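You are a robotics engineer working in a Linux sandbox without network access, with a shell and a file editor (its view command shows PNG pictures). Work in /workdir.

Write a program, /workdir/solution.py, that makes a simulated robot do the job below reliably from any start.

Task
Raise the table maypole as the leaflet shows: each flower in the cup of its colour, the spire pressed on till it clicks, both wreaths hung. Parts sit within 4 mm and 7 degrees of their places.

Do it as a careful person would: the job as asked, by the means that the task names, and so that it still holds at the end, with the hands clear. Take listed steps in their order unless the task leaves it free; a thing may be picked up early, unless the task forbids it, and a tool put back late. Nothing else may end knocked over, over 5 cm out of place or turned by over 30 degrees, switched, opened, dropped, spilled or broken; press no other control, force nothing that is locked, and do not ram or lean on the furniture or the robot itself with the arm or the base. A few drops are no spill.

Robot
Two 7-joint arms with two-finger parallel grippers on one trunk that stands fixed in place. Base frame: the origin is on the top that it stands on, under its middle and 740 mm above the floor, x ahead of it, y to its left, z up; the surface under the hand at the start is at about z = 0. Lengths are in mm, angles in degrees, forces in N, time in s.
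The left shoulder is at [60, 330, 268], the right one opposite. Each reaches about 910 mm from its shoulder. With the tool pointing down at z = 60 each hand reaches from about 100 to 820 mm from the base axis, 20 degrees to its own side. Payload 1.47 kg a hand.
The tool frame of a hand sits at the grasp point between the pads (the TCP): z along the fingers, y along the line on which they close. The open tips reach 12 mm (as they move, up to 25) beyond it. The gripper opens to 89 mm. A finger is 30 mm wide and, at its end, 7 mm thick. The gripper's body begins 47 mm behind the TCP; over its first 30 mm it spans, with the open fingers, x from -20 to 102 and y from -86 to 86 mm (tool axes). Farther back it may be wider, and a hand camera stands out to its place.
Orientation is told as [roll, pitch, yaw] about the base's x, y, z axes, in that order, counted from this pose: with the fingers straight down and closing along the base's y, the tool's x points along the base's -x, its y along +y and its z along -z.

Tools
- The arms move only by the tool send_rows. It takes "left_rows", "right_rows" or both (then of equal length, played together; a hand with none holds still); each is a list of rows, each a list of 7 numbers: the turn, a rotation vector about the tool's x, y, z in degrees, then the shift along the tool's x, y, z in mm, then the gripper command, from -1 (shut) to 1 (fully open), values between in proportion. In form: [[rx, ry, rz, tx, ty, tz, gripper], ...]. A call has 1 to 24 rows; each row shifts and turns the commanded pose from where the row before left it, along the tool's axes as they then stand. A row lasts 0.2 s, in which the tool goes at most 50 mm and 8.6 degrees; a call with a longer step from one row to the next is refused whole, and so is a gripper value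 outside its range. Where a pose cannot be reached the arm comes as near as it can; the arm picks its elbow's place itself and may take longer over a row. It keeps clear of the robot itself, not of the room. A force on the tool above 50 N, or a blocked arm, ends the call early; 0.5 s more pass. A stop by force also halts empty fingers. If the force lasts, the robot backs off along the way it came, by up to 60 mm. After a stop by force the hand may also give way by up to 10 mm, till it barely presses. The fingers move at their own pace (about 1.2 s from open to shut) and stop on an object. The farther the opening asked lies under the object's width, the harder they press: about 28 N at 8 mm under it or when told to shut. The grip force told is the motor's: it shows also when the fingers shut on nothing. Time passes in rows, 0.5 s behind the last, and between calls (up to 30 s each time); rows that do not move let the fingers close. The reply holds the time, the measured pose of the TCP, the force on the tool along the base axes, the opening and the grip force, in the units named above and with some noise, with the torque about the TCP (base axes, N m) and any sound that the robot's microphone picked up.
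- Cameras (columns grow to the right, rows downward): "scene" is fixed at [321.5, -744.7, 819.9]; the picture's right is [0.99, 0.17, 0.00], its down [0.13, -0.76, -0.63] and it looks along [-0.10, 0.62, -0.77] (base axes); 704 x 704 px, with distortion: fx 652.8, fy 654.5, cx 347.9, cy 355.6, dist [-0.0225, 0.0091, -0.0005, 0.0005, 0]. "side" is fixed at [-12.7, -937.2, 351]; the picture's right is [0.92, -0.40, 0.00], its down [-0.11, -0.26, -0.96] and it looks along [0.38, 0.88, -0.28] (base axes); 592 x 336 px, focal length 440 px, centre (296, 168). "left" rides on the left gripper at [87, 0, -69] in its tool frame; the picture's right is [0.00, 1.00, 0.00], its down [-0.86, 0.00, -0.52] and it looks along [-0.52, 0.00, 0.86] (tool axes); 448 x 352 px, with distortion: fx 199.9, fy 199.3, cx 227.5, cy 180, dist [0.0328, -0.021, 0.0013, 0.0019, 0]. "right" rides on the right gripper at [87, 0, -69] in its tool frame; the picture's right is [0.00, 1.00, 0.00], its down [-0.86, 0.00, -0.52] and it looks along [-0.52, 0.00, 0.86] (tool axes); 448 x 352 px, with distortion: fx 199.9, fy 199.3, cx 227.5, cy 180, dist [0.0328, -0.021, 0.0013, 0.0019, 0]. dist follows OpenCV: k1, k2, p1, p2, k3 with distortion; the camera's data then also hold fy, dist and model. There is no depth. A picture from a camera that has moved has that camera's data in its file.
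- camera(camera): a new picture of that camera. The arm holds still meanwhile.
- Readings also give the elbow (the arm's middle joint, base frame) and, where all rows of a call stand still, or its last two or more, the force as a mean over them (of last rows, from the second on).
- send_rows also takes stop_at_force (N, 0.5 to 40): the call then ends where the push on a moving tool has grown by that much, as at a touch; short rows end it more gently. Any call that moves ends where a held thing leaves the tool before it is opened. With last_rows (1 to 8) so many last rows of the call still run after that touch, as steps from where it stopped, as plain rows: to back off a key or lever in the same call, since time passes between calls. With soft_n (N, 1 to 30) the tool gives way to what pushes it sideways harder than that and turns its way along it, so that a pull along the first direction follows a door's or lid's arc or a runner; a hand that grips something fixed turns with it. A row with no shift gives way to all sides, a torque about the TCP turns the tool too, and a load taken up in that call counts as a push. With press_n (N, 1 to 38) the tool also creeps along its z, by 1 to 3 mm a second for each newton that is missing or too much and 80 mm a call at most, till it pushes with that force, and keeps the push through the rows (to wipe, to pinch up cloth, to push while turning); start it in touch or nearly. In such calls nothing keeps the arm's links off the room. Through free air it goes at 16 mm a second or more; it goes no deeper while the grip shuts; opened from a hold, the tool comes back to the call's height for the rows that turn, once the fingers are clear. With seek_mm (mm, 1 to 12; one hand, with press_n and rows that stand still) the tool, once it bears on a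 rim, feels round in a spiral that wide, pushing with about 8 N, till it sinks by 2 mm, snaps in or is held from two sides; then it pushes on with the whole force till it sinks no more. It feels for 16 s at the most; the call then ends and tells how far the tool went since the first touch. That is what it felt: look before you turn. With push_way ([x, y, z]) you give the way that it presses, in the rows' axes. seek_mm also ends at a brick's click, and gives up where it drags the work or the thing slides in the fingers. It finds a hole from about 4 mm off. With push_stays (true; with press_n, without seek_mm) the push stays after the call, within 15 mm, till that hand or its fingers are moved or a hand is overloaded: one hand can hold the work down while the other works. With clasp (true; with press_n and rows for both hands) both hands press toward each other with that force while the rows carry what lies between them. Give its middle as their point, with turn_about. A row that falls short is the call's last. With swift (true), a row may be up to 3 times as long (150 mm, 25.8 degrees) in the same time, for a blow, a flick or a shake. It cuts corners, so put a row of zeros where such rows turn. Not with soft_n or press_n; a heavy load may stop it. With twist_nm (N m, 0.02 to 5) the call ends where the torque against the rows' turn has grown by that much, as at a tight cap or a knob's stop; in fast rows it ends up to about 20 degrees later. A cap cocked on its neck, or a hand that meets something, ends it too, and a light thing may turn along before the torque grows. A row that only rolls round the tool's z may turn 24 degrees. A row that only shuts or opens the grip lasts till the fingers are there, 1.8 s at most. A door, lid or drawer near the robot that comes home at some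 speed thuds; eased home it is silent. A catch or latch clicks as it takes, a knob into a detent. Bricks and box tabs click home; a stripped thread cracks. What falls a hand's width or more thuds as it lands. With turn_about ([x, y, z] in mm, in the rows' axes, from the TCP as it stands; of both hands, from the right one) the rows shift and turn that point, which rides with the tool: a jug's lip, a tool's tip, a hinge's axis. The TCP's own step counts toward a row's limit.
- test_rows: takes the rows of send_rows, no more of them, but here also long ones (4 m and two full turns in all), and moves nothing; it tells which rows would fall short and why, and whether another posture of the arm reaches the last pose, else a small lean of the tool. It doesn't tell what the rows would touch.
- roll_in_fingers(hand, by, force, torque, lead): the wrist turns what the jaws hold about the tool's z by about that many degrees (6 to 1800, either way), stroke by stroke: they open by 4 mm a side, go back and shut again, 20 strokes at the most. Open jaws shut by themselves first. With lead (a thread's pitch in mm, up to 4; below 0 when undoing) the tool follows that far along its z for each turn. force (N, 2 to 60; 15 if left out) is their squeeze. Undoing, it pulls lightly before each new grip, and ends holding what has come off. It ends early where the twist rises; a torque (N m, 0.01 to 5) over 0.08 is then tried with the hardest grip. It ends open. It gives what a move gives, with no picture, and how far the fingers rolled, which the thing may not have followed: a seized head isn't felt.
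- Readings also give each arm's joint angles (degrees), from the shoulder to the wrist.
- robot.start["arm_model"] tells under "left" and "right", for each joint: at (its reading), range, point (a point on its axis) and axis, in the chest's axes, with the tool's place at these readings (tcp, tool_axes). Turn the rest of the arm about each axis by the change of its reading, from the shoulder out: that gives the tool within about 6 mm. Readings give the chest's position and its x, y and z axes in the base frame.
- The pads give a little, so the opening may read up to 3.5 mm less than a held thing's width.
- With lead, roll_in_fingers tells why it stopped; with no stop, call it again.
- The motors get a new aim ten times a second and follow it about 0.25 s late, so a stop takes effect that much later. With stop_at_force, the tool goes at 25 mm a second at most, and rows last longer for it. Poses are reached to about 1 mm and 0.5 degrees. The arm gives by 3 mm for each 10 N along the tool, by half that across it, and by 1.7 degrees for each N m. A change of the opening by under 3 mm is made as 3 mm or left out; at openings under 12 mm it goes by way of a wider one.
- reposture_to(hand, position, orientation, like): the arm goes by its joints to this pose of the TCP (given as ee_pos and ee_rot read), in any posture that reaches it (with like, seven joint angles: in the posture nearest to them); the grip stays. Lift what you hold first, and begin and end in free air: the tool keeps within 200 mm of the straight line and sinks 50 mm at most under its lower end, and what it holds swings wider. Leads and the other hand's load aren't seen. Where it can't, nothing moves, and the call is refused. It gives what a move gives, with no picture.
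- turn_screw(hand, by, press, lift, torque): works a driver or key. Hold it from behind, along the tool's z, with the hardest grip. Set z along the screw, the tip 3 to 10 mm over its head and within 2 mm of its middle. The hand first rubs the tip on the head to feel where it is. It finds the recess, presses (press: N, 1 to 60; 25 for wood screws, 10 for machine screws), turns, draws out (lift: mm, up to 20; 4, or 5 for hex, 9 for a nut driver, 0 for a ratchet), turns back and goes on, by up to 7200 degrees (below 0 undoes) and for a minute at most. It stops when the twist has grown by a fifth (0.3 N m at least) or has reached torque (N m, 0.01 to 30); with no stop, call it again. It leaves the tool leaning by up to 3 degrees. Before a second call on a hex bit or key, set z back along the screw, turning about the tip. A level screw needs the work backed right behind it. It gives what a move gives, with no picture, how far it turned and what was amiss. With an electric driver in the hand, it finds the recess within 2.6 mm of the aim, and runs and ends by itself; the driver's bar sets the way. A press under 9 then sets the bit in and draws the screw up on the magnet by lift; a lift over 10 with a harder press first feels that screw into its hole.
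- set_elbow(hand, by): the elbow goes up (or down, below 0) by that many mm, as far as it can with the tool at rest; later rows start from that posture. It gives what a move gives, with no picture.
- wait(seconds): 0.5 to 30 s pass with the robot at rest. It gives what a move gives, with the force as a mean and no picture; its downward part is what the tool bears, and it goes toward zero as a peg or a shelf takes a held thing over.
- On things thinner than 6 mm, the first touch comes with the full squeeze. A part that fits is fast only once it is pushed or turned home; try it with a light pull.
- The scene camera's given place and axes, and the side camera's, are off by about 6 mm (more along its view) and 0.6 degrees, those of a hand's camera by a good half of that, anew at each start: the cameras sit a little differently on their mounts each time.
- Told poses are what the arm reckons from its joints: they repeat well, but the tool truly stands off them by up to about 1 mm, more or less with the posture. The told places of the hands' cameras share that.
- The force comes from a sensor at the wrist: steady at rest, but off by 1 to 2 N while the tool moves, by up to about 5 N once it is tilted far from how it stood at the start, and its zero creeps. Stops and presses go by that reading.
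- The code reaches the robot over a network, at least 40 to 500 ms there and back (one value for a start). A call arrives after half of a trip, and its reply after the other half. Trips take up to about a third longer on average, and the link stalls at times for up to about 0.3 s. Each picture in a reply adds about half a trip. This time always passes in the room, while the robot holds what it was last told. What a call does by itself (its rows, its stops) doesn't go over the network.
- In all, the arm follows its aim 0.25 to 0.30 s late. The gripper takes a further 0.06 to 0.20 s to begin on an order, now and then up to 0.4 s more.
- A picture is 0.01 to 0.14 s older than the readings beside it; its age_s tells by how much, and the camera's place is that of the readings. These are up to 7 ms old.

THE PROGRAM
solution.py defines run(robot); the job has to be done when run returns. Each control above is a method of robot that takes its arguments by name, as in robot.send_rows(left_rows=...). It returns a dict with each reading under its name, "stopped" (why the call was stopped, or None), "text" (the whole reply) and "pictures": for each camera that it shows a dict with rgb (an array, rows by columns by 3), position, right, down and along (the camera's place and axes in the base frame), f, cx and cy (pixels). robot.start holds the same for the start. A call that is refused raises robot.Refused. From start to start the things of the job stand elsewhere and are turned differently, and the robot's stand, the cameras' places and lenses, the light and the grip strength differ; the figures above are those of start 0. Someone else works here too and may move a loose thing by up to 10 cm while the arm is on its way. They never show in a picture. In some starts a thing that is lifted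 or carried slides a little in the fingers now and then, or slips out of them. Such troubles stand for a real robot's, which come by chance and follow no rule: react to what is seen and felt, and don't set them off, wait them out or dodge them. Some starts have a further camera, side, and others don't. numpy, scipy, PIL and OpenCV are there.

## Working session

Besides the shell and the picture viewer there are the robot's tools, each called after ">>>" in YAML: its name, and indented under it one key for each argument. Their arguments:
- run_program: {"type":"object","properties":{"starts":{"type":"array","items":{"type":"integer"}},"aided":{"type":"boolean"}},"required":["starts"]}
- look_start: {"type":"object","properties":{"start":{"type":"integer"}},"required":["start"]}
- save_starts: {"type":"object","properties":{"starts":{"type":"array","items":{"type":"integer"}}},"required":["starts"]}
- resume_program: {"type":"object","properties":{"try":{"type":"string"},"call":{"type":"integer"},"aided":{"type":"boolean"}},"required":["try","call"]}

Start 0 reads:
time: 0.0
left_ee_pos: [345.6, 184.1, 349.8]
left_ee_rot: [0.0, 0.0, 0.0]
left_wrist_force: [0.0, 0.0, 0.0]
left_moment: [0.0, 0.0, 0.0]
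left_gripper_width: 88.7
left_grasp_force: 0.0
left_joint angles: [61.8, -34.5, -24.5, 124.6, -13.6, 87.4, -138.2]
left_elbow: [20.0, 451.9, 536.9]
right_ee_pos: [366.6, -137.9, 310.5]
right_ee_rot: [0.1, 0.0, 0.0]
right_wrist_force: [0.0, 0.0, 0.0]
right_moment: [0.0, 0.0, 0.0]
right_gripper_width: 88.7
right_grasp_force: 0.1
right_joint angles: [62.8, -25.6, -24.9, 125.5, -10.7, 78.2, -137.7]
right_elbow: [41.2, -415.1, 553.0]
chest position: [0.1, 0.0, 268.0]
chest axes: [[1.0, -0.0002, 0.0], [0.0002, 1.0, 0.0], [0.0, 0.0, 1.0]]
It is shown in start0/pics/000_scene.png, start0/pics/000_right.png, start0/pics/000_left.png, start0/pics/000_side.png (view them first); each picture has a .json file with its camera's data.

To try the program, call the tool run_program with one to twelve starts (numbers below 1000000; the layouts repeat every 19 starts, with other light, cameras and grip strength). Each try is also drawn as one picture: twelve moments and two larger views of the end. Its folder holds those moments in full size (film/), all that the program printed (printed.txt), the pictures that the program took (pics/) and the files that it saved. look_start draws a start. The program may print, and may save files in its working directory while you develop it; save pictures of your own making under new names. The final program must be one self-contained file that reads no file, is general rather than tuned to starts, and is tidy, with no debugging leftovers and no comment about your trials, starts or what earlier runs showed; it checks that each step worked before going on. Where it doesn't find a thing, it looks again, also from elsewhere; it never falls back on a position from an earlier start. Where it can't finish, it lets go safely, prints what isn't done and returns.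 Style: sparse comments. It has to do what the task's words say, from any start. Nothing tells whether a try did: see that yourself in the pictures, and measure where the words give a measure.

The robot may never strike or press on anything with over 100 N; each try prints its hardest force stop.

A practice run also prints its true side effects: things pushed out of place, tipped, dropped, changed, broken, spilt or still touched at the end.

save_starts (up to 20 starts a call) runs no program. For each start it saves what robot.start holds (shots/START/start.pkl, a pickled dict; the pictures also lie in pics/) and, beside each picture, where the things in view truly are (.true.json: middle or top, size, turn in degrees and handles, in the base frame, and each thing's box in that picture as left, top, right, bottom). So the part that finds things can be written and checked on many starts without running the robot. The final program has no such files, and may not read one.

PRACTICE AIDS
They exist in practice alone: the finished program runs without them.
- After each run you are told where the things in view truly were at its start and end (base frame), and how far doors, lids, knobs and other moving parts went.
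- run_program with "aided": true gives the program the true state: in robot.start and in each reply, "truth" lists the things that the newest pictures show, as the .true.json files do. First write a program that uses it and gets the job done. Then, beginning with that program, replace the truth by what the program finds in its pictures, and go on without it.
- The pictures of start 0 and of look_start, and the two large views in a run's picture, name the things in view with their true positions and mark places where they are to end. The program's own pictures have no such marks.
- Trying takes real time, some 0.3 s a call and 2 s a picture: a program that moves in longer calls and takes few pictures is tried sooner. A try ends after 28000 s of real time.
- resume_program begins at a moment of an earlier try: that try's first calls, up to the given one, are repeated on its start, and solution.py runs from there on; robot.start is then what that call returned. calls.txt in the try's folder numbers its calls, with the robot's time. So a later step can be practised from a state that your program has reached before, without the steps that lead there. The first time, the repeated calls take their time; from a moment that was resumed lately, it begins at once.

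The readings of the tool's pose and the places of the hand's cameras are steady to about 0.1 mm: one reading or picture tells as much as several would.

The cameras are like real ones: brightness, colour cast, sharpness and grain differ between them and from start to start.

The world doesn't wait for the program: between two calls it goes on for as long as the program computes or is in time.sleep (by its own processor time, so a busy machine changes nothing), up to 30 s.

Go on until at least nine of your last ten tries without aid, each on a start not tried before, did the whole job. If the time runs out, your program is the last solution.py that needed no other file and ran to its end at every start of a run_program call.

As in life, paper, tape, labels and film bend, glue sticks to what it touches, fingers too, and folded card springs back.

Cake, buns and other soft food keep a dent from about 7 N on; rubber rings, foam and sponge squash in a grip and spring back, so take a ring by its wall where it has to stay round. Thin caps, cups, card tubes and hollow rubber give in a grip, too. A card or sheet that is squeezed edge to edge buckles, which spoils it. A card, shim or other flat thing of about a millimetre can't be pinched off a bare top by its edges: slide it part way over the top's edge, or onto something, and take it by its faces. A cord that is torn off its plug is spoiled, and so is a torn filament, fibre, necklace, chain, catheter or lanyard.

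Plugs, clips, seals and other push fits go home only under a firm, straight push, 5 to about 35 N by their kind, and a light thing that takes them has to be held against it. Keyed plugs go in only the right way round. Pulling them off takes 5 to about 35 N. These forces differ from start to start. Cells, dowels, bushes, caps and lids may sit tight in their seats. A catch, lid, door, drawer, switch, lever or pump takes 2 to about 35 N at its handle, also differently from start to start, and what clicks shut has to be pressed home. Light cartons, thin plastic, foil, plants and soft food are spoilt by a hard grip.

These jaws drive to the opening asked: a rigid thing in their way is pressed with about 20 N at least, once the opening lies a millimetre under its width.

```bash
cd /workdir; ls -laR . | head -50; cat start0/pics/*.json; nproc; free -g; python3 -c "import cv2, scipy, numpy; print(cv2.__version__, scipy.__version__, numpy.__version__)"
```

```text
.:
total 16
drwxr-xr-x  4 agent agent 4096 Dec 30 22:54 .
drwxr-xr-x 22 root  root  4096 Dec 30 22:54 ..
drwxr-xr-x  2 agent agent 4096 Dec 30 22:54 pics
drwxr-xr-x  3 agent agent 4096 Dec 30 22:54 start0

./pics:
total 8
drwxr-xr-x 2 agent agent 4096 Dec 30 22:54 .
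drwxr-xr-x 4 agent agent 4096 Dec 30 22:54 ..

./start0:
total 12
drwxr-xr-x 3 agent agent 4096 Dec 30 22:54 .
drwxr-xr-x 4 agent agent 4096 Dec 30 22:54 ..
drwxr-xr-x 2 agent agent 4096 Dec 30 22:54 pics

./start0/pics:
total 1488
drwxr-xr-x 2 agent agent   4096 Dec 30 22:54 .
drwxr-xr-x 3 agent agent   4096 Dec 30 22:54 ..
-rw-r--r-- 1 agent agent    270 Jan  1  1970 000_left.json
-rw-r--r-- 1 agent agent 246380 Jan  1  1970 000_left.png
-rw-r--r-- 1 agent agent    270 Jan  1  1970 000_right.json
-rw-r--r-- 1 agent agent 235773 Jan  1  1970 000_right.png
-rw-r--r-- 1 agent agent    273 Jan  1  1970 000_scene.json
-rw-r--r-- 1 agent agent 650613 Jan  1  1970 000_scene.png
-rw-r--r-- 1 agent agent    196 Jan  1  1970 000_side.json
-rw-r--r-- 1 agent agent 356723 Jan  1  1970 000_side.png
{"position": [258.9, 184.1, 419.6], "right": [0.001, 1.0, -0.0014], "down": [0.8563, -0.0001, 0.5165], "along": [0.5165, -0.0017, -0.8563], "f": 199.9, "cx": 227.5, "cy": 180.0, "fy": 199.3, "dist": [0.0328, -0.021, 0.0013, 0.0019, 0], "model": "radial", "age_s": 0.027}{"position": [279.8, -138.3, 380.2], "right": [0.0004, 1.0, 0.0006], "down": [0.8563, -0.0007, 0.5164], "along": [0.5164, 0.0003, -0.8563], "f": 199.9, "cx": 227.5, "cy": 180.0, "fy": 199.3, "dist": [0.0328, -0.021, 0.0013, 0.0019, 0], "model": "radial", "age_s": 0.039}{"position": [321.5, -744.7, 819.9], "right": [0.9863, 0.1651, 0.0], "down": [0.128, -0.7642, -0.6321], "along": [-0.1044, 0.6234, -0.7749], "f": 652.8, "cx": 347.9, "cy": 355.6, "fy": 654.5, "dist": [-0.0225, 0.0091, -0.0005, 0.0005, 0], "model": "radial", "age_s": 0.023}{"position": [-12.7, -937.2, 351.0], "right": [0.9163, -0.4004, 0.0], "down": [-0.1122, -0.2568, -0.9599], "along": [0.3844, 0.8796, -0.2803], "f": 440.2, "cx": 296.0, "cy": 168.0, "age_s":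 0.031}2
               total        used        free      shared  buff/cache   available
Mem:               3           0           3           0           0           3
Swap:              0           0           0
4.12.0 1.16.1 2.3.5
```

View /workdir/start0/pics/000_scene.png

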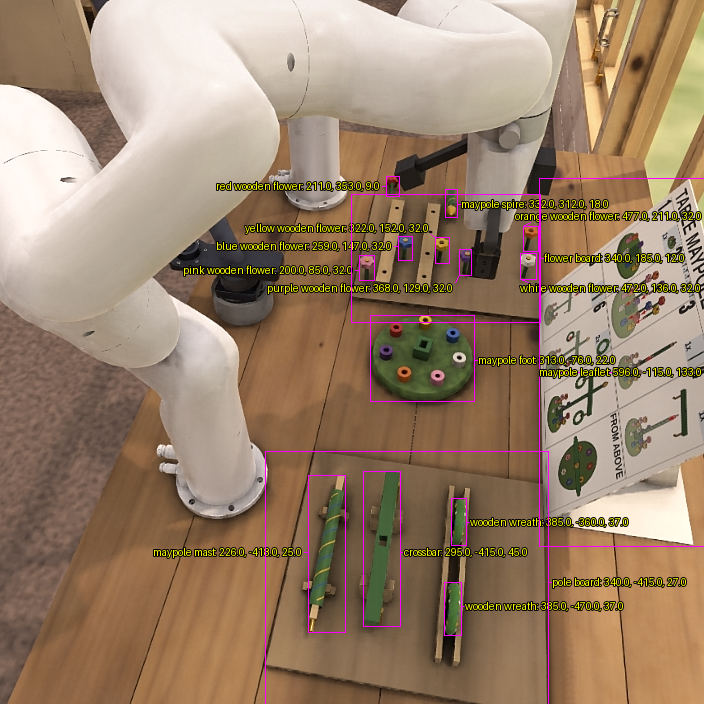

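View /workdir/start0/pics/000_right.png

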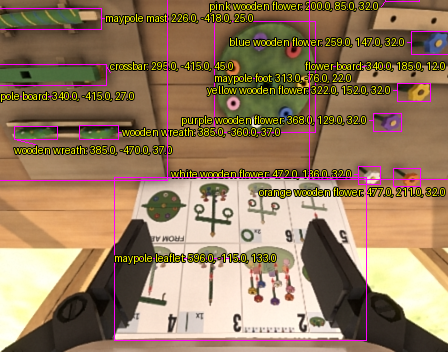

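View /workdir/start0/pics/000_left.png

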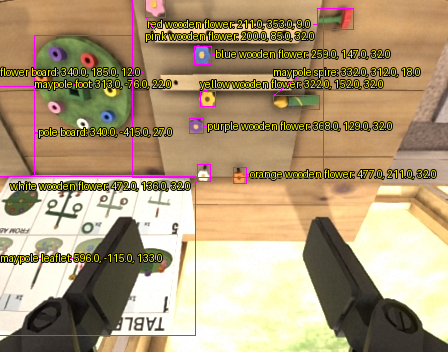

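View /workdir/start0/pics/000_side.png

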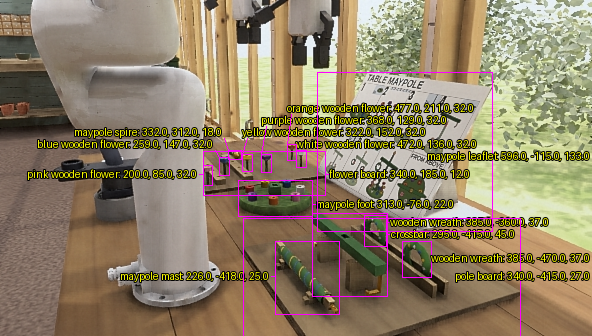

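>>> save_starts:
  starts: [0,1,2,3,4,5,6,7,8,9,10,11,12,13,14,15,16,17,18]

```text
shots/0: start.pkl, pics/000_scene.true.json, pics/000_right.true.json, pics/000_left.true.json, pics/000_side.true.json
shots/1: start.pkl, pics/000_scene.true.json, pics/000_right.true.json, pics/000_left.true.json, pics/000_side.true.json
shots/2: start.pkl, pics/000_scene.true.json, pics/000_right.true.json, pics/000_left.true.json, pics/000_side.true.json
shots/3: start.pkl, pics/000_scene.true.json, pics/000_right.true.json, pics/000_left.true.json, pics/000_side.true.json
shots/4: start.pkl, pics/000_scene.true.json, pics/000_right.true.json, pics/000_left.true.json, pics/000_side.true.json
shots/5: start.pkl, pics/000_scene.true.json, pics/000_right.true.json, pics/000_left.true.json, pics/000_side.true.json
shots/6: start.pkl, pics/000_scene.true.json, pics/000_right.true.json, pics/000_left.true.json, pics/000_side.true.json
shots/7: start.pkl, pics/000_scene.true.json, pics/000_right.true.json, pics/000_left.true.json, pics/000_side.true.json
shots/8: start.pkl, pics/000_scene.true.json, pics/000_right.true.json, pics/000_left.true.json, pics/000_side.true.json
shots/9: start.pkl, pics/000_scene.true.json, pics/000_right.true.json, pics/000_left.true.json, pics/000_side.true.json
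shots/10: start.pkl, pics/000_scene.true.json, pics/000_right.true.json, pics/000_left.true.json, pics/000_side.true.json
shots/11: start.pkl, pics/000_scene.true.json, pics/000_right.true.json, pics/000_left.true.json, pics/000_side.true.json
shots/12: start.pkl, pics/000_scene.true.json, pics/000_right.true.json, pics/000_left.true.json, pics/000_side.true.json
shots/13: start.pkl, pics/000_scene.true.json, pics/000_right.true.json, pics/000_left.true.json, pics/000_side.true.json
shots/14: start.pkl, pics/000_scene.true.json, pics/000_right.true.json, pics/000_left.true.json, pics/000_side.true.json
shots/15: start.pkl, pics/000_scene.true.json, pics/000_right.true.json, pics/000_left.true.json, pics/000_side.true.json
shots/16: start.pkl, pics/000_scene.true.json, pics/000_right.true.json, pics/000_left.true.json, pics/000_side.true.json
shots/17: start.pkl, pics/000_scene.true.json, pics/000_right.true.json, pics/000_left.true.json, pics/000_side.true.json
shots/18: start.pkl, pics/000_scene.true.json, pics/000_right.true.json, pics/000_left.true.json, pics/000_side.true.json
```

```bash
cd /workdir; ls -R shots/0 shots/1; cat shots/0/pics/000_scene.true.json; python3 -c "
import pickle
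d=pickle.load(open('shots/0/start.pkl','rb'))
for k,v in d.items():
    if k=='pictures':
        for c,p in v.items(): print(c,{a:(b.shape if a=='rgb' else b) for a,b in p.items()})
    else: print(k,v)
"
```

```text
shots/0:
pics
start.pkl

shots/0/pics:
000_left.json
000_left.png
000_left.true.json
000_right.json
000_right.png
000_right.true.json
000_scene.json
000_scene.png
000_scene.true.json
000_side.json
000_side.png
000_side.true.json

shots/1:
pics
start.pkl

shots/1/pics:
000_left.json
000_left.png
000_left.true.json
000_right.json
000_right.png
000_right.true.json
000_scene.json
000_scene.png
000_scene.true.json
000_side.json
000_side.png
000_side.true.json
{"time_s": 0.0, "things": [{"name": "maypole foot", "centre": [313.0, -76.0, 22.0], "size": [164.0, 164.0, 43.0], "yaw": 79.0, "tilt": 0, "foot_top_z": [0.0, 43.0], "box": [370, 315, 474, 401]}, {"name": "white wooden flower", "centre": [472.0, 136.0, 32.0], "size": [26.0, 26.0, 46.0], "yaw": 175.0, "tilt": 0, "foot_top_z": [9.0, 55.0], "box": [520, 253, 536, 279]}, {"name": "blue wooden flower", "centre": [259.0, 147.0, 32.0], "size": [26.0, 26.0, 46.0], "yaw": -122.0, "tilt": 0, "foot_top_z": [9.0, 55.0], "box": [398, 236, 412, 260]}, {"name": "yellow wooden flower", "centre": [322.0, 152.0, 32.0], "size": [26.0, 26.0, 46.0], "yaw": -62.0, "tilt": 0, "foot_top_z": [9.0, 55.0], "box": [435, 237, 449, 263]}, {"name": "red wooden flower", "centre": [211.0, 353.0, 9.0], "size": [26.0, 26.0, 46.0], "yaw": 8.0, "tilt": 76, "foot_top_z": [-12.0, 30.0], "box": [386, 176, 399, 196]}, {"name": "purple wooden flower", "centre": [368.0, 129.0, 32.0], "size": [26.0, 26.0, 46.0], "yaw": -93.0, "tilt": 0, "foot_top_z": [9.0, 55.0], "box": [459, 249, 471, 275]}, {"name": "orange wooden flower", "centre": [477.0, 211.0,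 32.0], "size": [26.0, 26.0, 46.0], "yaw": 131.0, "tilt": 0, "foot_top_z": [9.0, 55.0], "box": [523, 226, 538, 251]}, {"name": "pink wooden flower", "centre": [200.0, 85.0, 32.0], "size": [26.0, 26.0, 46.0], "yaw": 28.0, "tilt": 0, "foot_top_z": [9.0, 55.0], "box": [359, 255, 374, 280]}, {"name": "maypole mast", "centre": [226.0, -418.0, 25.0], "size": [16.0, 16.0, 205.0], "yaw": -180.0, "tilt": 90, "foot_top_z": [16.0, 34.0], "box": [308, 475, 345, 632]}, {"name": "crossbar", "centre": [295.0, -415.0, 45.0], "size": [190.0, 22.0, 51.0], "yaw": -90.0, "tilt": 0, "foot_top_z": [19.0, 70.0], "box": [363, 471, 400, 626]}, {"name": "wooden wreath", "centre": [385.0, -360.0, 37.0], "size": [56.0, 56.0, 12.0], "yaw": -90.0, "tilt": 90, "foot_top_z": [9.0, 65.0], "box": [451, 498, 466, 545]}, {"name": "wooden wreath", "centre": [385.0, -470.0, 37.0], "size": [56.0, 56.0, 12.0], "yaw": -90.0, "tilt": 90, "foot_top_z": [9.0, 65.0], "box": [444, 582, 461, 635]}, {"name": "maypole spire", "centre": [332.0, 312.0, 18.0], "size": [22.0, 22.0, 82.0], "yaw": 94.0, "tilt": 86, "foot_top_z": [4.0, 32.0], "box": [445, 189, 457, 217]}, {"name": "maypole leaflet", "centre": [596.0, -115.0, 133.0], "size": [420.0, 193.0, 265.0], "yaw": -90.0, "tilt": 0, "foot_top_z": [0.0, 265.0], "box": [539, 178, 709, 546]}, {"name": "flower board", "centre": [340.0, 185.0, 12.0], "size": [290.0, 320.0, 23.0], "yaw": -90.0, "tilt": 0, "foot_top_z": [0.0, 23.0], "box": [351, 194, 540, 322]}, {"name": "pole board", "centre": [340.0, -415.0, 27.0], "size": [290.0, 320.0, 54.0], "yaw": -90.0, "tilt": 0, "foot_top_z": [0.0, 54.0], "box": [265, 451, 548, 717]}]}stopped None
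text time: 0.0
left_ee_pos: [345.6, 184.1, 349.8]
left_ee_rot: [0.0, 0.0, 0.0]
left_wrist_force: [0.0, 0.0, 0.0]
left_moment: [0.0, 0.0, 0.0]
left_gripper_width: 88.7
left_grasp_force: 0.0
left_joint angles: [61.8, -34.5, -24.5, 124.6, -13.6, 87.4, -138.2]
left_elbow: [20.0, 451.9, 536.9]
right_ee_pos: [366.6, -137.9, 310.5]
right_ee_rot: [0.1, 0.0, 0.0]
right_wrist_force: [0.0, 0.0, 0.0]
right_moment: [0.0, 0.0, 0.0]
right_gripper_width: 88.7
right_grasp_force: 0.1
right_joint angles: [62.8, -25.6, -24.9, 125.5, -10.7, 78.2, -137.7]
right_elbow: [41.2, -415.1, 553.0]
chest position: [0.1, 0.0, 268.0]
chest axes: [[1.0, -0.0002, 0.0], [0.0002, 1.0, 0.0], [0.0, 0.0, 1.0]]
time 0.0
left_ee_pos [345.6, 184.1, 349.8]
left_ee_rot [0.0, 0.0, 0.0]
left_wrist_force [0.0, 0.0, 0.0]
left_moment [0.0, 0.0, 0.0]
left_gripper_width 88.7
left_grasp_force 0.0
left_joint angles [61.8, -34.5, -24.5, 124.6, -13.6, 87.4, -138.2]
left_elbow [20.0, 451.9, 536.9]
right_ee_pos [366.6, -137.9, 310.5]
right_ee_rot [0.1, 0.0, 0.0]
right_wrist_force [0.0, 0.0, 0.0]
right_moment [0.0, 0.0, 0.0]
right_gripper_width 88.7
right_grasp_force 0.1
right_joint angles [62.8, -25.6, -24.9, 125.5, -10.7, 78.2, -137.7]
right_elbow [41.2, -415.1, 553.0]
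chest position [0.1, 0.0, 268.0]
chest axes [[1.0, -0.0002, 0.0], [0.0002, 1.0, 0.0], [0.0, 0.0, 1.0]]
scene {'position': array([ 321.5, -744.7,  819.9]), 'right': array([0.9863, 0.1651, 0.    ]), 'down': array([ 0.128 , -0.7642, -0.6321]), 'along': array([-0.1044,  0.6234, -0.7749]), 'f': 652.8, 'cx': 347.9, 'cy': 355.6, 'fy': 654.5, 'dist': array([-0.0225,  0.0091, -0.0005,  0.0005,  0.    ]), 'model': 'radial', 'age_s': 0.023, 'rgb': (704, 704, 3)}
right {'position': array([ 279.8, -138.3,  380.2]), 'right': array([4.e-04, 1.e+00, 6.e-04]), 'down': array([ 8.563e-01, -7.000e-04,  5.164e-01]), 'along': array([ 5.164e-01,  3.000e-04, -8.563e-01]), 'f': 199.9, 'cx': 227.5, 'cy': 180.0, 'fy': 199.3, 'dist': array([ 0.0328, -0.021 ,  0.0013,  0.0019,  0.    ]), 'model': 'radial', 'age_s': 0.039, 'rgb': (352, 448, 3)}
left {'position': array([258.9, 184.1, 419.6]), 'right': array([ 0.001 ,  1.    , -0.0014]), 'down': array([ 8.563e-01, -1.000e-04,  5.165e-01]), 'along': array([ 0.5165, -0.0017, -0.8563]), 'f': 199.9, 'cx': 227.5, 'cy': 180.0, 'fy': 199.3, 'dist': array([ 0.0328, -0.021 ,  0.0013,  0.0019,  0.    ]), 'model': 'radial', 'age_s': 0.027, 'rgb': (352, 448, 3)}
side {'position': array([ -12.7, -937.2,  351. ]), 'right': array([ 0.9163, -0.4004,  0.    ]), 'down': array([-0.1122, -0.2568, -0.9599]), 'along': array([ 0.3844,  0.8796, -0.2803]), 'f': 440.2, 'cx': 296.0, 'cy': 168.0, 'age_s': 0.031, 'rgb': (336, 592, 3)}
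arm_model {'left': {'at': [61.83, -34.51, -24.51, 124.65, -13.58, 87.42, -138.17], 'range': [[-175.0, 175.0], [-116.0, 118.0], [-175.0, 175.0], [-3.0, 181.0], [-175.0, 175.0], [-95.0, 178.0], [-175.0, 175.0]], 'point': [[60.0, 330.0, 0.0], [60.0, 330.0, 0.0], [-18.4, 476.3, 241.5], [19.4, 451.9, 268.5], [289.0, 235.0, 328.6], [289.0, 235.0, 328.6], [345.6, 184.2, 231.6]], 'axis': [[0.0, 0.0, -1.0], [0.8815, 0.4721, 0.0], [0.2675, -0.4994, -0.8241], [0.6407, 0.731, -0.235], [-0.7442, 0.6665, 0.0445], [0.6672, 0.7449, -0.0004], [-0.0001, 0.0007, 1.0]], 'slides': [False, False, False, False, False, False, False], 'tcp': [345.6, 184.1, 81.8], 'tool_axes': [[-1.0, 0.0004, -0.0001], [0.0004, 1.0, -0.0007], [0.0001, -0.0007, -1.0]]}, 'right': {'at': [62.8, -25.65, -24.91, 125.53, -10.67, 78.16, -137.7], 'range': [[-175.0, 175.0], [-116.0, 118.0], [-175.0, 175.0], [-3.0, 181.0], [-175.0, 175.0], [-95.0, 178.0], [-175.0, 175.0]], 'point': [[60.0, -330.0, 0.0], [60.0, -330.0, 0.0], [2.0, -442.8, 264.2], [41.3, -414.7, 284.8], [310.5, -189.3, 289.3], [310.5, -189.3, 289.3], [366.7, -138.1, 192.4]], 'axis': [[0.0, 0.0, 1.0], [-0.8894, 0.4572, 0.0], [-0.1979, -0.385, 0.9015], [-0.633, 0.7524, 0.1824], [0.7241, 0.6587, -0.2044], [-0.6728, 0.7399, 0.0012], [-0.0002, 0.0014, -1.0]], 'slides': [False, False, False, False, False, False, False], 'tcp': [366.7, -137.8, 42.6], 'tool_axes': [[-1.0, 0.0004, 0.0002], [0.0004, 1.0, 0.0014], [-0.0002, 0.0014, -1.0]]}}
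```

```bash
cd /workdir; python3 -c "
import json,glob,pickle
for s in range(19):
    T={}
    print('== start',s)
    d=pickle.load(open(f'shots/{s}/start.pkl','rb'))
    print(d['left_ee_pos'],d['right_ee_pos'],d['chest position'],list(d['pictures']), d['pictures']['scene']['position'],d['pictures']['scene']['rgb'].shape,d['pictures']['left']['rgb'].shape,d['pictures']['left']['f'])
    for f in glob.glob(f'shots/{s}/pics/*.true.json'):
        for t in json.load(open(f))['things']:
            T[(t['name'],tuple(t['centre']))]=t
    for k in sorted(T):
        t=T[k]; print('  ',t['name'],t['centre'],t['size'],t['yaw'],t['tilt'])
"
```

```text
== start 0
[345.6, 184.1, 349.8] [366.6, -137.9, 310.5] [0.1, 0.0, 268.0] ['scene', 'right', 'left', 'side'] [ 321.5 -744.7  819.9] (704, 704, 3) (352, 448, 3) 199.9
   blue wooden flower [259.0, 147.0, 32.0] [26.0, 26.0, 46.0] -122.0 0
   crossbar [295.0, -415.0, 45.0] [190.0, 22.0, 51.0] -90.0 0
   flower board [340.0, 185.0, 12.0] [290.0, 320.0, 23.0] -90.0 0
   maypole foot [313.0, -76.0, 22.0] [164.0, 164.0, 43.0] 79.0 0
   maypole leaflet [596.0, -115.0, 133.0] [420.0, 193.0, 265.0] -90.0 0
   maypole mast [226.0, -418.0, 25.0] [16.0, 16.0, 205.0] -180.0 90
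   maypole spire [332.0, 312.0, 18.0] [22.0, 22.0, 82.0] 94.0 86
   orange wooden flower [477.0, 211.0, 32.0] [26.0, 26.0, 46.0] 131.0 0
   pink wooden flower [200.0, 85.0, 32.0] [26.0, 26.0, 46.0] 28.0 0
   pole board [340.0, -415.0, 27.0] [290.0, 320.0, 54.0] -90.0 0
   purple wooden flower [368.0, 129.0, 32.0] [26.0, 26.0, 46.0] -93.0 0
   red wooden flower [211.0, 353.0, 9.0] [26.0, 26.0, 46.0] 8.0 76
   white wooden flower [472.0, 136.0, 32.0] [26.0, 26.0, 46.0] 175.0 0
   wooden wreath [385.0, -470.0, 37.0] [56.0, 56.0, 12.0] -90.0 90
   wooden wreath [385.0, -360.0, 37.0] [56.0, 56.0, 12.0] -90.0 90
   yellow wooden flower [322.0, 152.0, 32.0] [26.0, 26.0, 46.0] -62.0 0
== start 1
[379.6, 96.4, 345.8] [429.4, -267.2, 338.0] [0.2, 0.0, 268.0] ['scene', 'right', 'left', 'side'] [578.7 438.  790. ] (704, 704, 3) (352, 448, 3) 199.9
   blue wooden flower [289.0, 114.0, 32.0] [26.0, 26.0, 46.0] -85.0 0
   crossbar [245.0, -465.0, 45.0] [190.0, 22.0, 51.0] -90.0 0
   flower board [290.0, 135.0, 12.0] [290.0, 320.0, 23.0] -90.0 0Traceback (most recent call last):
  File "<string>", line 12, in <module>
    t=T[k]; print('  ',t['name'],t['centre'],t['size'],t['yaw'],t['tilt'])
                                             ~^^^^^^^^
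KeyError: 'size'
```

```bash
cd /workdir; mkdir -p v; python3 -c "
from PIL import Image
for k in range(0,19,4):
    im=Image.new('RGB',(1408,1408))
    for j in range(4):
        if k+j<19:
            im.paste(Image.open(f'shots/{k+j}/pics/000_scene.png'),((j%2)*704,(j//2)*704))
    im.save(f'v/m{k}.png')
"
```

```text
(no output)
```

View /workdir/v/m0.png

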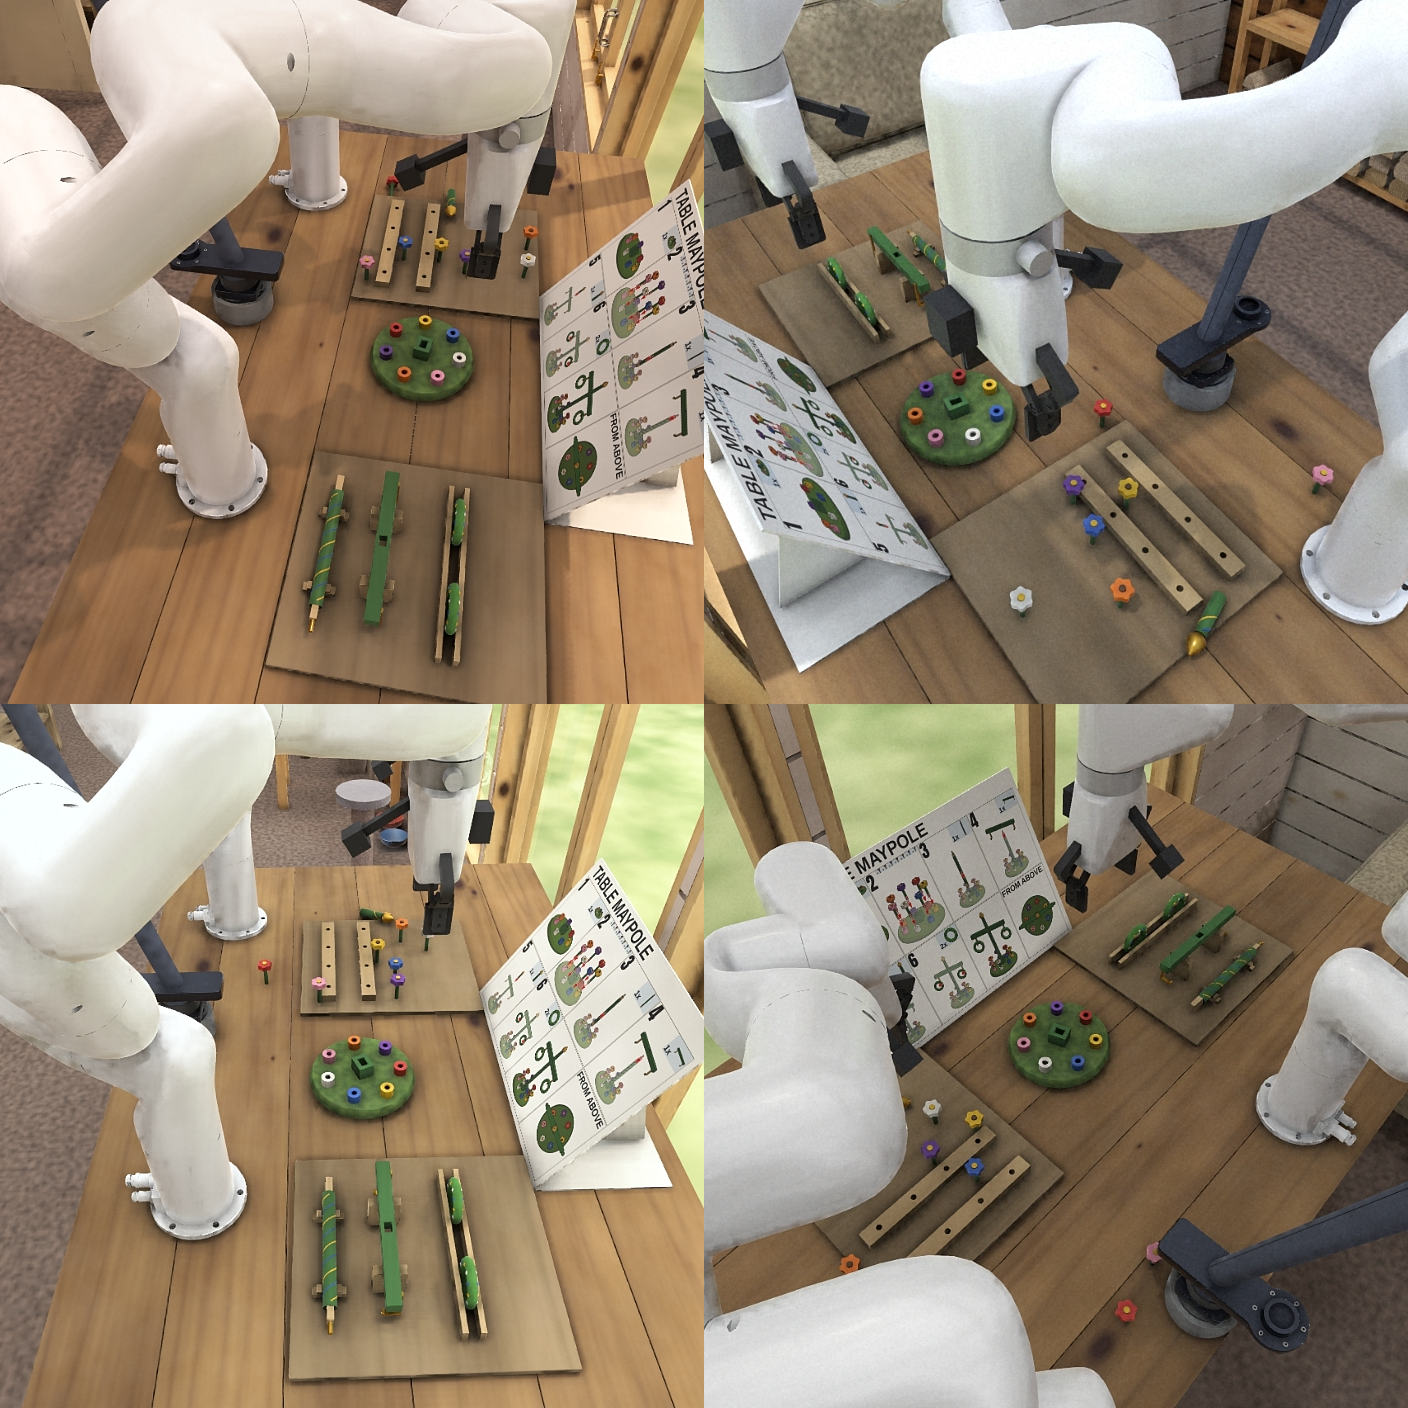

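```bash
cd /workdir; cat > tools_truth.py <<'E'
import json,glob,pickle
def truth(s):
    T={}
    for f in glob.glob(f'shots/{s}/pics/*.true.json'):
        for t in json.load(open(f))['things']:
            T[(t['name'],tuple(t.get('centre',t.get('top',[]))))]=t
    return T
if __name__=='__main__':
  for s in range(19):
    d=pickle.load(open(f'shots/{s}/start.pkl','rb'))
    print('== start',s,d['left_ee_pos'],d['right_ee_pos'],list(d['pictures']), d['pictures']['scene']['position'],d['pictures']['left']['f'])
    T=truth(s)
    for k in sorted(T):
        t=T[k]
        if 'size' not in t: print('  ??',t); continue
        n=t['name'].replace('wooden ','').replace('maypole ','').replace(' flower','')
        print(' |',n,[int(x) for x in t['centre']],int(t['yaw']),t['tilt'],end='')
    print()
E
python3 tools_truth.py
```

```text
== start 0 [345.6, 184.1, 349.8] [366.6, -137.9, 310.5] ['scene', 'right', 'left', 'side'] [ 321.5 -744.7  819.9] 199.9
 | blue [259, 147, 32] -122 0 | crossbar [295, -415, 45] -90 0 | flower board [340, 185, 12] -90 0 | foot [313, -76, 22] 79 0 | leaflet [596, -115, 133] -90 0 | mast [226, -418, 25] -180 90 | spire [332, 312, 18] 94 86 | orange [477, 211, 32] 131 0 | pink [200, 85, 32] 28 0 | pole board [340, -415, 27] -90 0 | purple [368, 129, 32] -93 0 | red [211, 353, 9] 8 76 | white [472, 136, 32] 175 0 | wreath [385, -470, 37] -90 90 | wreath [385, -360, 37] -90 90 | yellow [322, 152, 32] -62 0
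== start 1 [379.6, 96.4, 345.8] [429.4, -267.2, 338.0] ['scene', 'right', 'left', 'side'] [578.7 438.  790. ] 199.9
 | blue [289, 114, 32] -85 0 | crossbar [245, -465, 45] -90 0 | flower board [290, 135, 12] -90 0  ?? {'name': 'left sixth garden window', 'centre': [780.0, -369.0, 229.0], 'handles': [[730.0, -605.0, -185.0]], 'moves': 'turns', 'axis': [0.0, 0.0, 1.0], 'pivot': [802.0, -112.0, -335.0], 'now': 0.0, 'shut_open': [0.0, 70.0], 'box': [-11, 306, 61, 363]}
 | foot [319, -155, 22] 172 0 | leaflet [546, -165, 133] -90 0 | mast [176, -468, 25] -180 90 | spire [254, 272, 19] -160 87 | orange [314, 196, 32] 103 0 | pink [7, 227, 23] 132 0 | purple [274, 55, 32] 167 0 | red [162, -25, 23] 5 0 | white [410, 138, 32] -31 0 | wreath [335, -520, 37] -90 90 | wreath [335, -410, 37] -90 90 | yellow [223, 99, 32] 10 0
== start 2 [424.0, 185.2, 281.1] [365.2, -139.2, 325.8] ['scene', 'right', 'left', 'side'] [ 229.8 -822.1  732.5] 199.9
 | blue [363, 112, 32] -105 0 | crossbar [300, -425, 45] -91 0 | flower board [355, 174, 12] -91 0 | foot [290, -124, 22] -68 0 | leaflet [606, -131, 133] -91 0 | mast [231, -427, 25] 179 90 | spire [349, 324, 15] 138 79 | orange [387, 237, 32] -178 0 | pink [226, 60, 32] 64 0 | purple [362, 65, 32] 158 0 | red [130, 128, 23] 53 0  ?? {'name': 'right fifth garden window', 'centre': [830.0, 268.0, 229.0], 'handles': [[780.0, 505.0, -185.0]], 'moves': 'turns', 'axis': [0.0, 0.0, -1.0], 'pivot': [852.0, 12.0, -335.0], 'now': 0.0, 'shut_open': [0.0, 70.0], 'box': [142, 243, 356, 364]}
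 | white [434, 206, 32] -132 0 | wreath [389, -482, 37] -91 90 | wreath [391, -372, 37] -91 90 | yellow [336, 172, 32] 30 0
== start 3 [444.8, 127.5, 248.8] [397.0, -237.9, 306.1] ['scene', 'right', 'left', 'side'] [-34.7 329.5 910.3] 199.9
 | blue [331, 84, 32] -110 0 | crossbar [354, -466, 45] -91 0 | flower board [411, 133, 12] -91 0 | foot [405, -171, 22] -160 0 | leaflet [661, -172, 133] -91 0 | mast [284, -467, 25] 179 90 | spire [519, 95, 19] 50 87 | orange [352, 283, 23] -141 0 | pink [77, 9, 23] 92 0 | pole board [398, -467, 27] -91 0 | purple [396, 106, 32] 18 0 | red [59, 91, 23] -158 0 | white [443, 60, 32] 26 0 | wreath [442, -523, 37] -91 90 | wreath [445, -413, 37] -91 90 | yellow [386, 32, 32] 87 0
== start 4 [406.3, 222.1, 310.5] [374.1, -118.1, 352.3] ['scene', 'right', 'left', 'side'] [ 542.8 -728.7  677. ] 199.9
 | blue [237, 241, 32] -90 0 | crossbar [307, -329, 45] -90 0 | flower board [347, 271, 12] -90 0 | foot [278, -9, 22] -119 0 | leaflet [606, -26, 133] -90 0 | mast [238, -332, 25] -180 90 | spire [473, 289, 19] 5 87 | orange [496, 227, 32] -82 0 | pink [166, 382, 23] 124 0 | pole board [352, -329, 27] -89 0 | purple [325, 161, 32] -95 0 | red [148, 231, 23] -175 0 | white [407, 376, 32] 146 0 | wreath [396, -273, 37] -90 90 | wreath [397, -383, 37] -90 90 | yellow [350, 221, 32] 83 0
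== start 5 [419.7, 196.6, 293.2] [360.5, -152.4, 316.0] ['scene', 'right', 'left', 'side'] [ 621.2 -720.8  762.4] 199.9
 | blue [379, 83, 32] 134 0 | crossbar [345, -415, 45] -90 0 | flower board [390, 185, 12] -90 0 | foot [303, -106, 22] 109 0 | leaflet [646, -115, 133] -90 0 | mast [276, -418, 25] -180 90 | spire [405, 211, 19] 149 87 | orange [460, 279, 32] -45 0 | pink [219, 258, 23] -95 0 | pole board [390, -415, 27] -90 0 | purple [376, 133, 32] -101 0 | red [203, 168, 9] -65 76 | white [388, 353, 10] -2 82 | wreath [435, -470, 37] -90 90 | wreath [435, -360, 37] -90 90 | yellow [331, 69, 32] 94 0
== start 6 [352.3, 171.0, 342.3] [431.6, -167.9, 266.1] ['scene', 'right', 'left', 'side'] [727.5 499.  759.1] 199.9
 | blue [321, 242, 32] 5 0 | crossbar [355, -357, 45] -91 0 | flower board [412, 242, 12] -91 0 | foot [391, -67, 22] 172 0 | leaflet [662, -64, 133] -91 0 | mast [286, -359, 25] 179 90 | spire [521, 297, 19] 29 87 | orange [466, 195, 32] 24 0 | pink [156, 142, 23] 155 0 | pole board [400, -358, 27] -91 0 | purple [301, 115, 32] 27 0 | red [273, 210, 32] -99 0 | white [413, 281, 32] -171 0 | wreath [444, -414, 37] -91 90 | wreath [446, -304, 37] -91 90 | yellow [416, 154, 32] -80 0
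== start 7 [430.3, 170.2, 264.8] [365.8, -136.5, 306.5] ['scene', 'right', 'left', 'side'] [  28.4 -811.5  619.5] 199.9
 | blue [322, 187, 32] 116 0 | crossbar [346, -382, 45] -90 0 | flower board [391, 218, 12] -90 0 | foot [365, -73, 22] 57 0 | leaflet [648, -82, 133] -90 0 | mast [277, -385, 25] 180 90 | spire [488, 233, 19] 74 87 | orange [440, 275, 32] 95 0 | pink [203, 317, 23] -98 0 | pole board [391, -382, 27] -90 0 | purple [406, 140, 32] 165 0 | red [216, 228, 23] -143 0 | white [479, 168, 32] -128 0 | wreath [436, -437, 37] -90 90 | wreath [436, -327, 37] -90 90 | yellow [382, 201, 32] -133 0
== start 8 [376.4, 108.1, 325.7] [357.8, -159.9, 348.9] ['scene', 'right', 'left', 'side'] [  96.7 -987.7  420.7] 199.9
 | blue [397, 67, 32] -73 0 | crossbar [345, -465, 45] -90 0 | flower board [390, 135, 12] -90 0 | foot [359, -167, 22] 139 0 | leaflet [646, -165, 133] -90 0 | mast [276, -468, 25] -180 90 | spire [405, 267, 19] 168 87 | orange [430, 210, 32] 21 0 | pink [307, 0, 32] -24 0 | purple [297, 134, 32] 121 0 | red [239, 276, 32] -117 0 | white [500, 93, 32] -157 0 | wreath [435, -520, 37] -90 90 | wreath [435, -410, 37] -90 90 | yellow [333, 74, 32] 82 0
== start 9 [354.2, 167.4, 332.9] [446.6, -120.8, 281.3] ['scene', 'right', 'left', 'side'] [ 191.9 -784.8  698.2] 199.9
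 | blue [411, 168, 32] -38 0 | crossbar [345, -365, 45] -90 0 | flower board [390, 235, 12] -90 0 | foot [338, -62, 22] -92 0 | leaflet [646, -65, 133] -90 0 | mast [276, -368, 25] -180 90 | spire [410, 388, 15] 88 99 | orange [490, 189, 32] -112 0 | pink [189, 249, 23] 141 0 | pole board [390, -365, 27] -90 0 | purple [308, 209, 32] 170 0 | red [272, 376, 32] 14 0 | white [501, 303, 32] -79 0 | wreath [435, -420, 37] -90 90 | wreath [435, -310, 37] -90 90 | yellow [403, 112, 32] -157 0
== start 10 [364.3, 142.4, 315.6] [411.3, -212.8, 258.6] ['scene', 'right', 'left', 'side'] [555.4 971.6 870.3] 199.9
 | blue [326, 170, 32] -41 0 | crossbar [345, -415, 45] -90 0 | flower board [390, 185, 12] -90 0 | foot [412, -136, 22] -73 0 | leaflet [646, -115, 133] -90 0 | mast [276, -418, 25] -180 90 | spire [533, 217, 18] 15 86 | orange [491, 335, 23] 144 0 | pink [334, 275, 32] -17 0 | pole board [390, -415, 27] -90 0 | purple [280, 95, 32] -90 0 | red [256, 327, 32] -88 0 | white [423, 271, 32] -2 0 | wreath [435, -470, 37] -90 90 | wreath [435, -360, 37] -90 90 | yellow [343, 60, 32] -74 0
== start 11 [432.9, 161.5, 294.2] [441.1, -141.6, 247.3] ['scene', 'right', 'left', 'side'] [  56.7 -796.7  626. ] 199.9
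 | blue [325, 207, 32] -115 0 | crossbar [345, -365, 45] -90 0 | flower board [390, 235, 12] -90 0 | foot [327, -66, 22] -167 0 | leaflet [646, -65, 133] -90 0 | mast [276, -368, 25] -180 90 | spire [433, 280, 19] 171 87 | orange [435, 190, 32] -72 0 | pink [250, 221, 32] 44 0 | pole board [390, -365, 27] -90 0 | purple [382, 197, 32] 14 0 | red [236, 317, 32] -18 0 | white [445, 335, 32] -173 0 | wreath [435, -420, 37] -90 90 | wreath [435, -310, 37] -90 90 | yellow [358, 113, 32] 14 0
== start 12 [428.1, 176.2, 298.7] [359.8, -154.9, 318.0] ['scene', 'right', 'left', 'side'] [ 534.7 -752.7  710. ] 199.9
 | blue [280, 205, 32] -90 0 | crossbar [345, -365, 45] -90 0 | flower board [390, 235, 12] -90 0 | foot [399, -52, 22] 145 0 | leaflet [646, -65, 133] -90 0 | mast [276, -368, 25] -180 90 | spire [436, 345, 19] -178 87 | orange [518, 184, 32] -21 0 | pink [233, 306, 32] 70 0 | pole board [390, -365, 27] -90 0 | purple [400, 157, 32] 121 0 | red [221, 97, 23] 122 0 | white [373, 247, 32] 2 0 | wreath [435, -420, 37] -90 90 | wreath [435, -310, 37] -90 90 | yellow [326, 148, 32] -90 0
== start 13 [425.8, 181.9, 271.4] [366.6, -137.1, 344.9] ['scene', 'right', 'left', 'side'] [  65.2 -780.1  692.9] 199.9
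 | blue [280, 205, 32] -90 0 | crossbar [345, -365, 45] -90 0 | flower board [390, 235, 12] -90 0 | foot [328, -64, 22] 172 0 | leaflet [646, -65, 133] -90 0 | mast [276, -368, 25] -180 90 | spire [482, 319, 19] -113 87 | orange [535, 255, 32] -97 0 | pink [328, 274, 32] -76 0 | pole board [390, -365, 27] -90 0 | purple [324, 231, 32] -170 0 | red [172, 78, 23] -162 0 | white [477, 173, 32] -162 0 | wreath [435, -420, 37] -90 90 | wreath [435, -310, 37] -90 90 | yellow [311, 140, 32] 134 0
== start 14 [381.4, 262.3, 345.3] [480.8, -96.9, 247.1] ['scene', 'right', 'left', 'side'] [  65.3 -760.7  695. ] 199.9
 | blue [393, 163, 32] 139 0 | crossbar [345, -365, 45] -90 0 | flower board [390, 235, 12] -90 0 | foot [321, -64, 22] -121 0 | leaflet [646, -65, 133] -90 0 | mast [276, -368, 25] -180 90 | spire [469, 289, 19] 39 87 | orange [537, 236, 32] 144 0 | pink [219, 389, 23] 139 0 | pole board [390, -365, 27] -90 0 | purple [292, 108, 32] -19 0 | red [260, 284, 32] -23 0 | white [405, 309, 32] 15 0 | wreath [435, -420, 37] -90 90 | wreath [435, -310, 37] -90 90 | yellow [297, 218, 32] 26 0
== start 15 [376.0, 109.3, 321.4] [383.1, -259.1, 344.2] ['scene', 'right', 'left', 'side'] [  68.7 -930.7  623.2] 199.9
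 | blue [387, 97, 32] -55 0 | crossbar [345, -465, 45] -90 0 | flower board [390, 135, 12] -90 0 | foot [400, -168, 22] 46 0 | leaflet [646, -165, 133] -90 0 | mast [276, -468, 25] -180 90 | spire [470, 127, 19] 28 87 | orange [428, 246, 32] 128 0 | pink [80, 214, 23] 156 0 | pole board [390, -465, 27] -90 0 | purple [417, 38, 32] -19 0 | red [180, 55, 23] 169 0 | white [488, 186, 32] -84 0 | wreath [435, -520, 37] -90 90 | wreath [435, -410, 37] -90 90 | yellow [309, 32, 32] 29 0
== start 16 [439.2, 251.4, 322.5] [439.5, -147.2, 246.3] ['scene', 'right', 'left', 'side'] [330.6 690.  763.9] 199.9
 | blue [283, 191, 32] -45 0 | crossbar [295, -315, 45] -90 0 | flower board [340, 285, 12] -90 0 | foot [271, -32, 22] -167 0 | leaflet [596, -15, 133] -90 0 | mast [226, -318, 25] -180 90 | spire [472, 249, 19] 31 87 | orange [412, 304, 32] -144 0 | pink [38, 235, 23] -23 0 | pole board [340, -315, 27] -90 0 | purple [356, 291, 32] 118 0 | red [257, 409, 32] 149 0 | white [358, 394, 32] -50 0 | wreath [385, -370, 37] -90 90 | wreath [385, -260, 37] -90 90 | yellow [367, 190, 32] -158 0
== start 17 [388.3, 251.7, 337.3] [385.2, -70.2, 324.1] ['scene', 'right', 'left', 'side'] [ -5.3 443.7 912.9] 199.9
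 | blue [210, 227, 32] -41 0 | crossbar [257, -358, 45] -90 0 | flower board [300, 242, 12] -90 0 | foot [262, -61, 22] -117 0 | leaflet [558, -57, 133] -90 0 | mast [188, -361, 25] -180 90 | spire [448, 181, 18] -102 87 | orange [313, 312, 32] 50 0 | pink [115, 188, 23] 89 0 | purple [308, 159, 32] 150 0 | red [170, 352, 32] 77 0  ?? {'name': 'right fifth garden window', 'centre': [780.0, 318.0, 229.0], 'handles': [[730.0, 555.0, -185.0]], 'moves': 'turns', 'axis': [0.0, 0.0, -1.0], 'pivot': [802.0, 62.0, -335.0], 'now': 0.0, 'shut_open': [0.0, 70.0], 'box': [125, 223, 356, 359]}
 | white [248, 375, 32] 19 0 | wreath [347, -413, 37] -90 90 | wreath [347, -303, 37] -90 90 | yellow [297, 227, 32] 34 0
== start 18 [384.3, 75.4, 300.4] [390.6, -248.2, 337.5] ['scene', 'right', 'left', 'side'] [619.1 512.6 662.2] 199.9
 | blue [305, 79, 32] -171 0 | crossbar [359, -469, 45] -89 0 | flower board [392, 132, 12] -89 0 | foot [374, -174, 22] -41 0 | leaflet [654, -163, 133] -89 0 | mast [290, -473, 25] -179 90 | spire [510, 161, 19] 61 87 | orange [475, 75, 32] 120 0 | pink [233, 170, 32] 38 0 | pole board [404, -468, 27] -89 0 | purple [304, 15, 32] -168 0 | red [130, 34, 23] -108 0 | white [387, 152, 32] 34 0 | wreath [448, -412, 37] -89 90 | wreath [450, -522, 37] -89 90 | yellow [383, 60, 32] 46 0
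```

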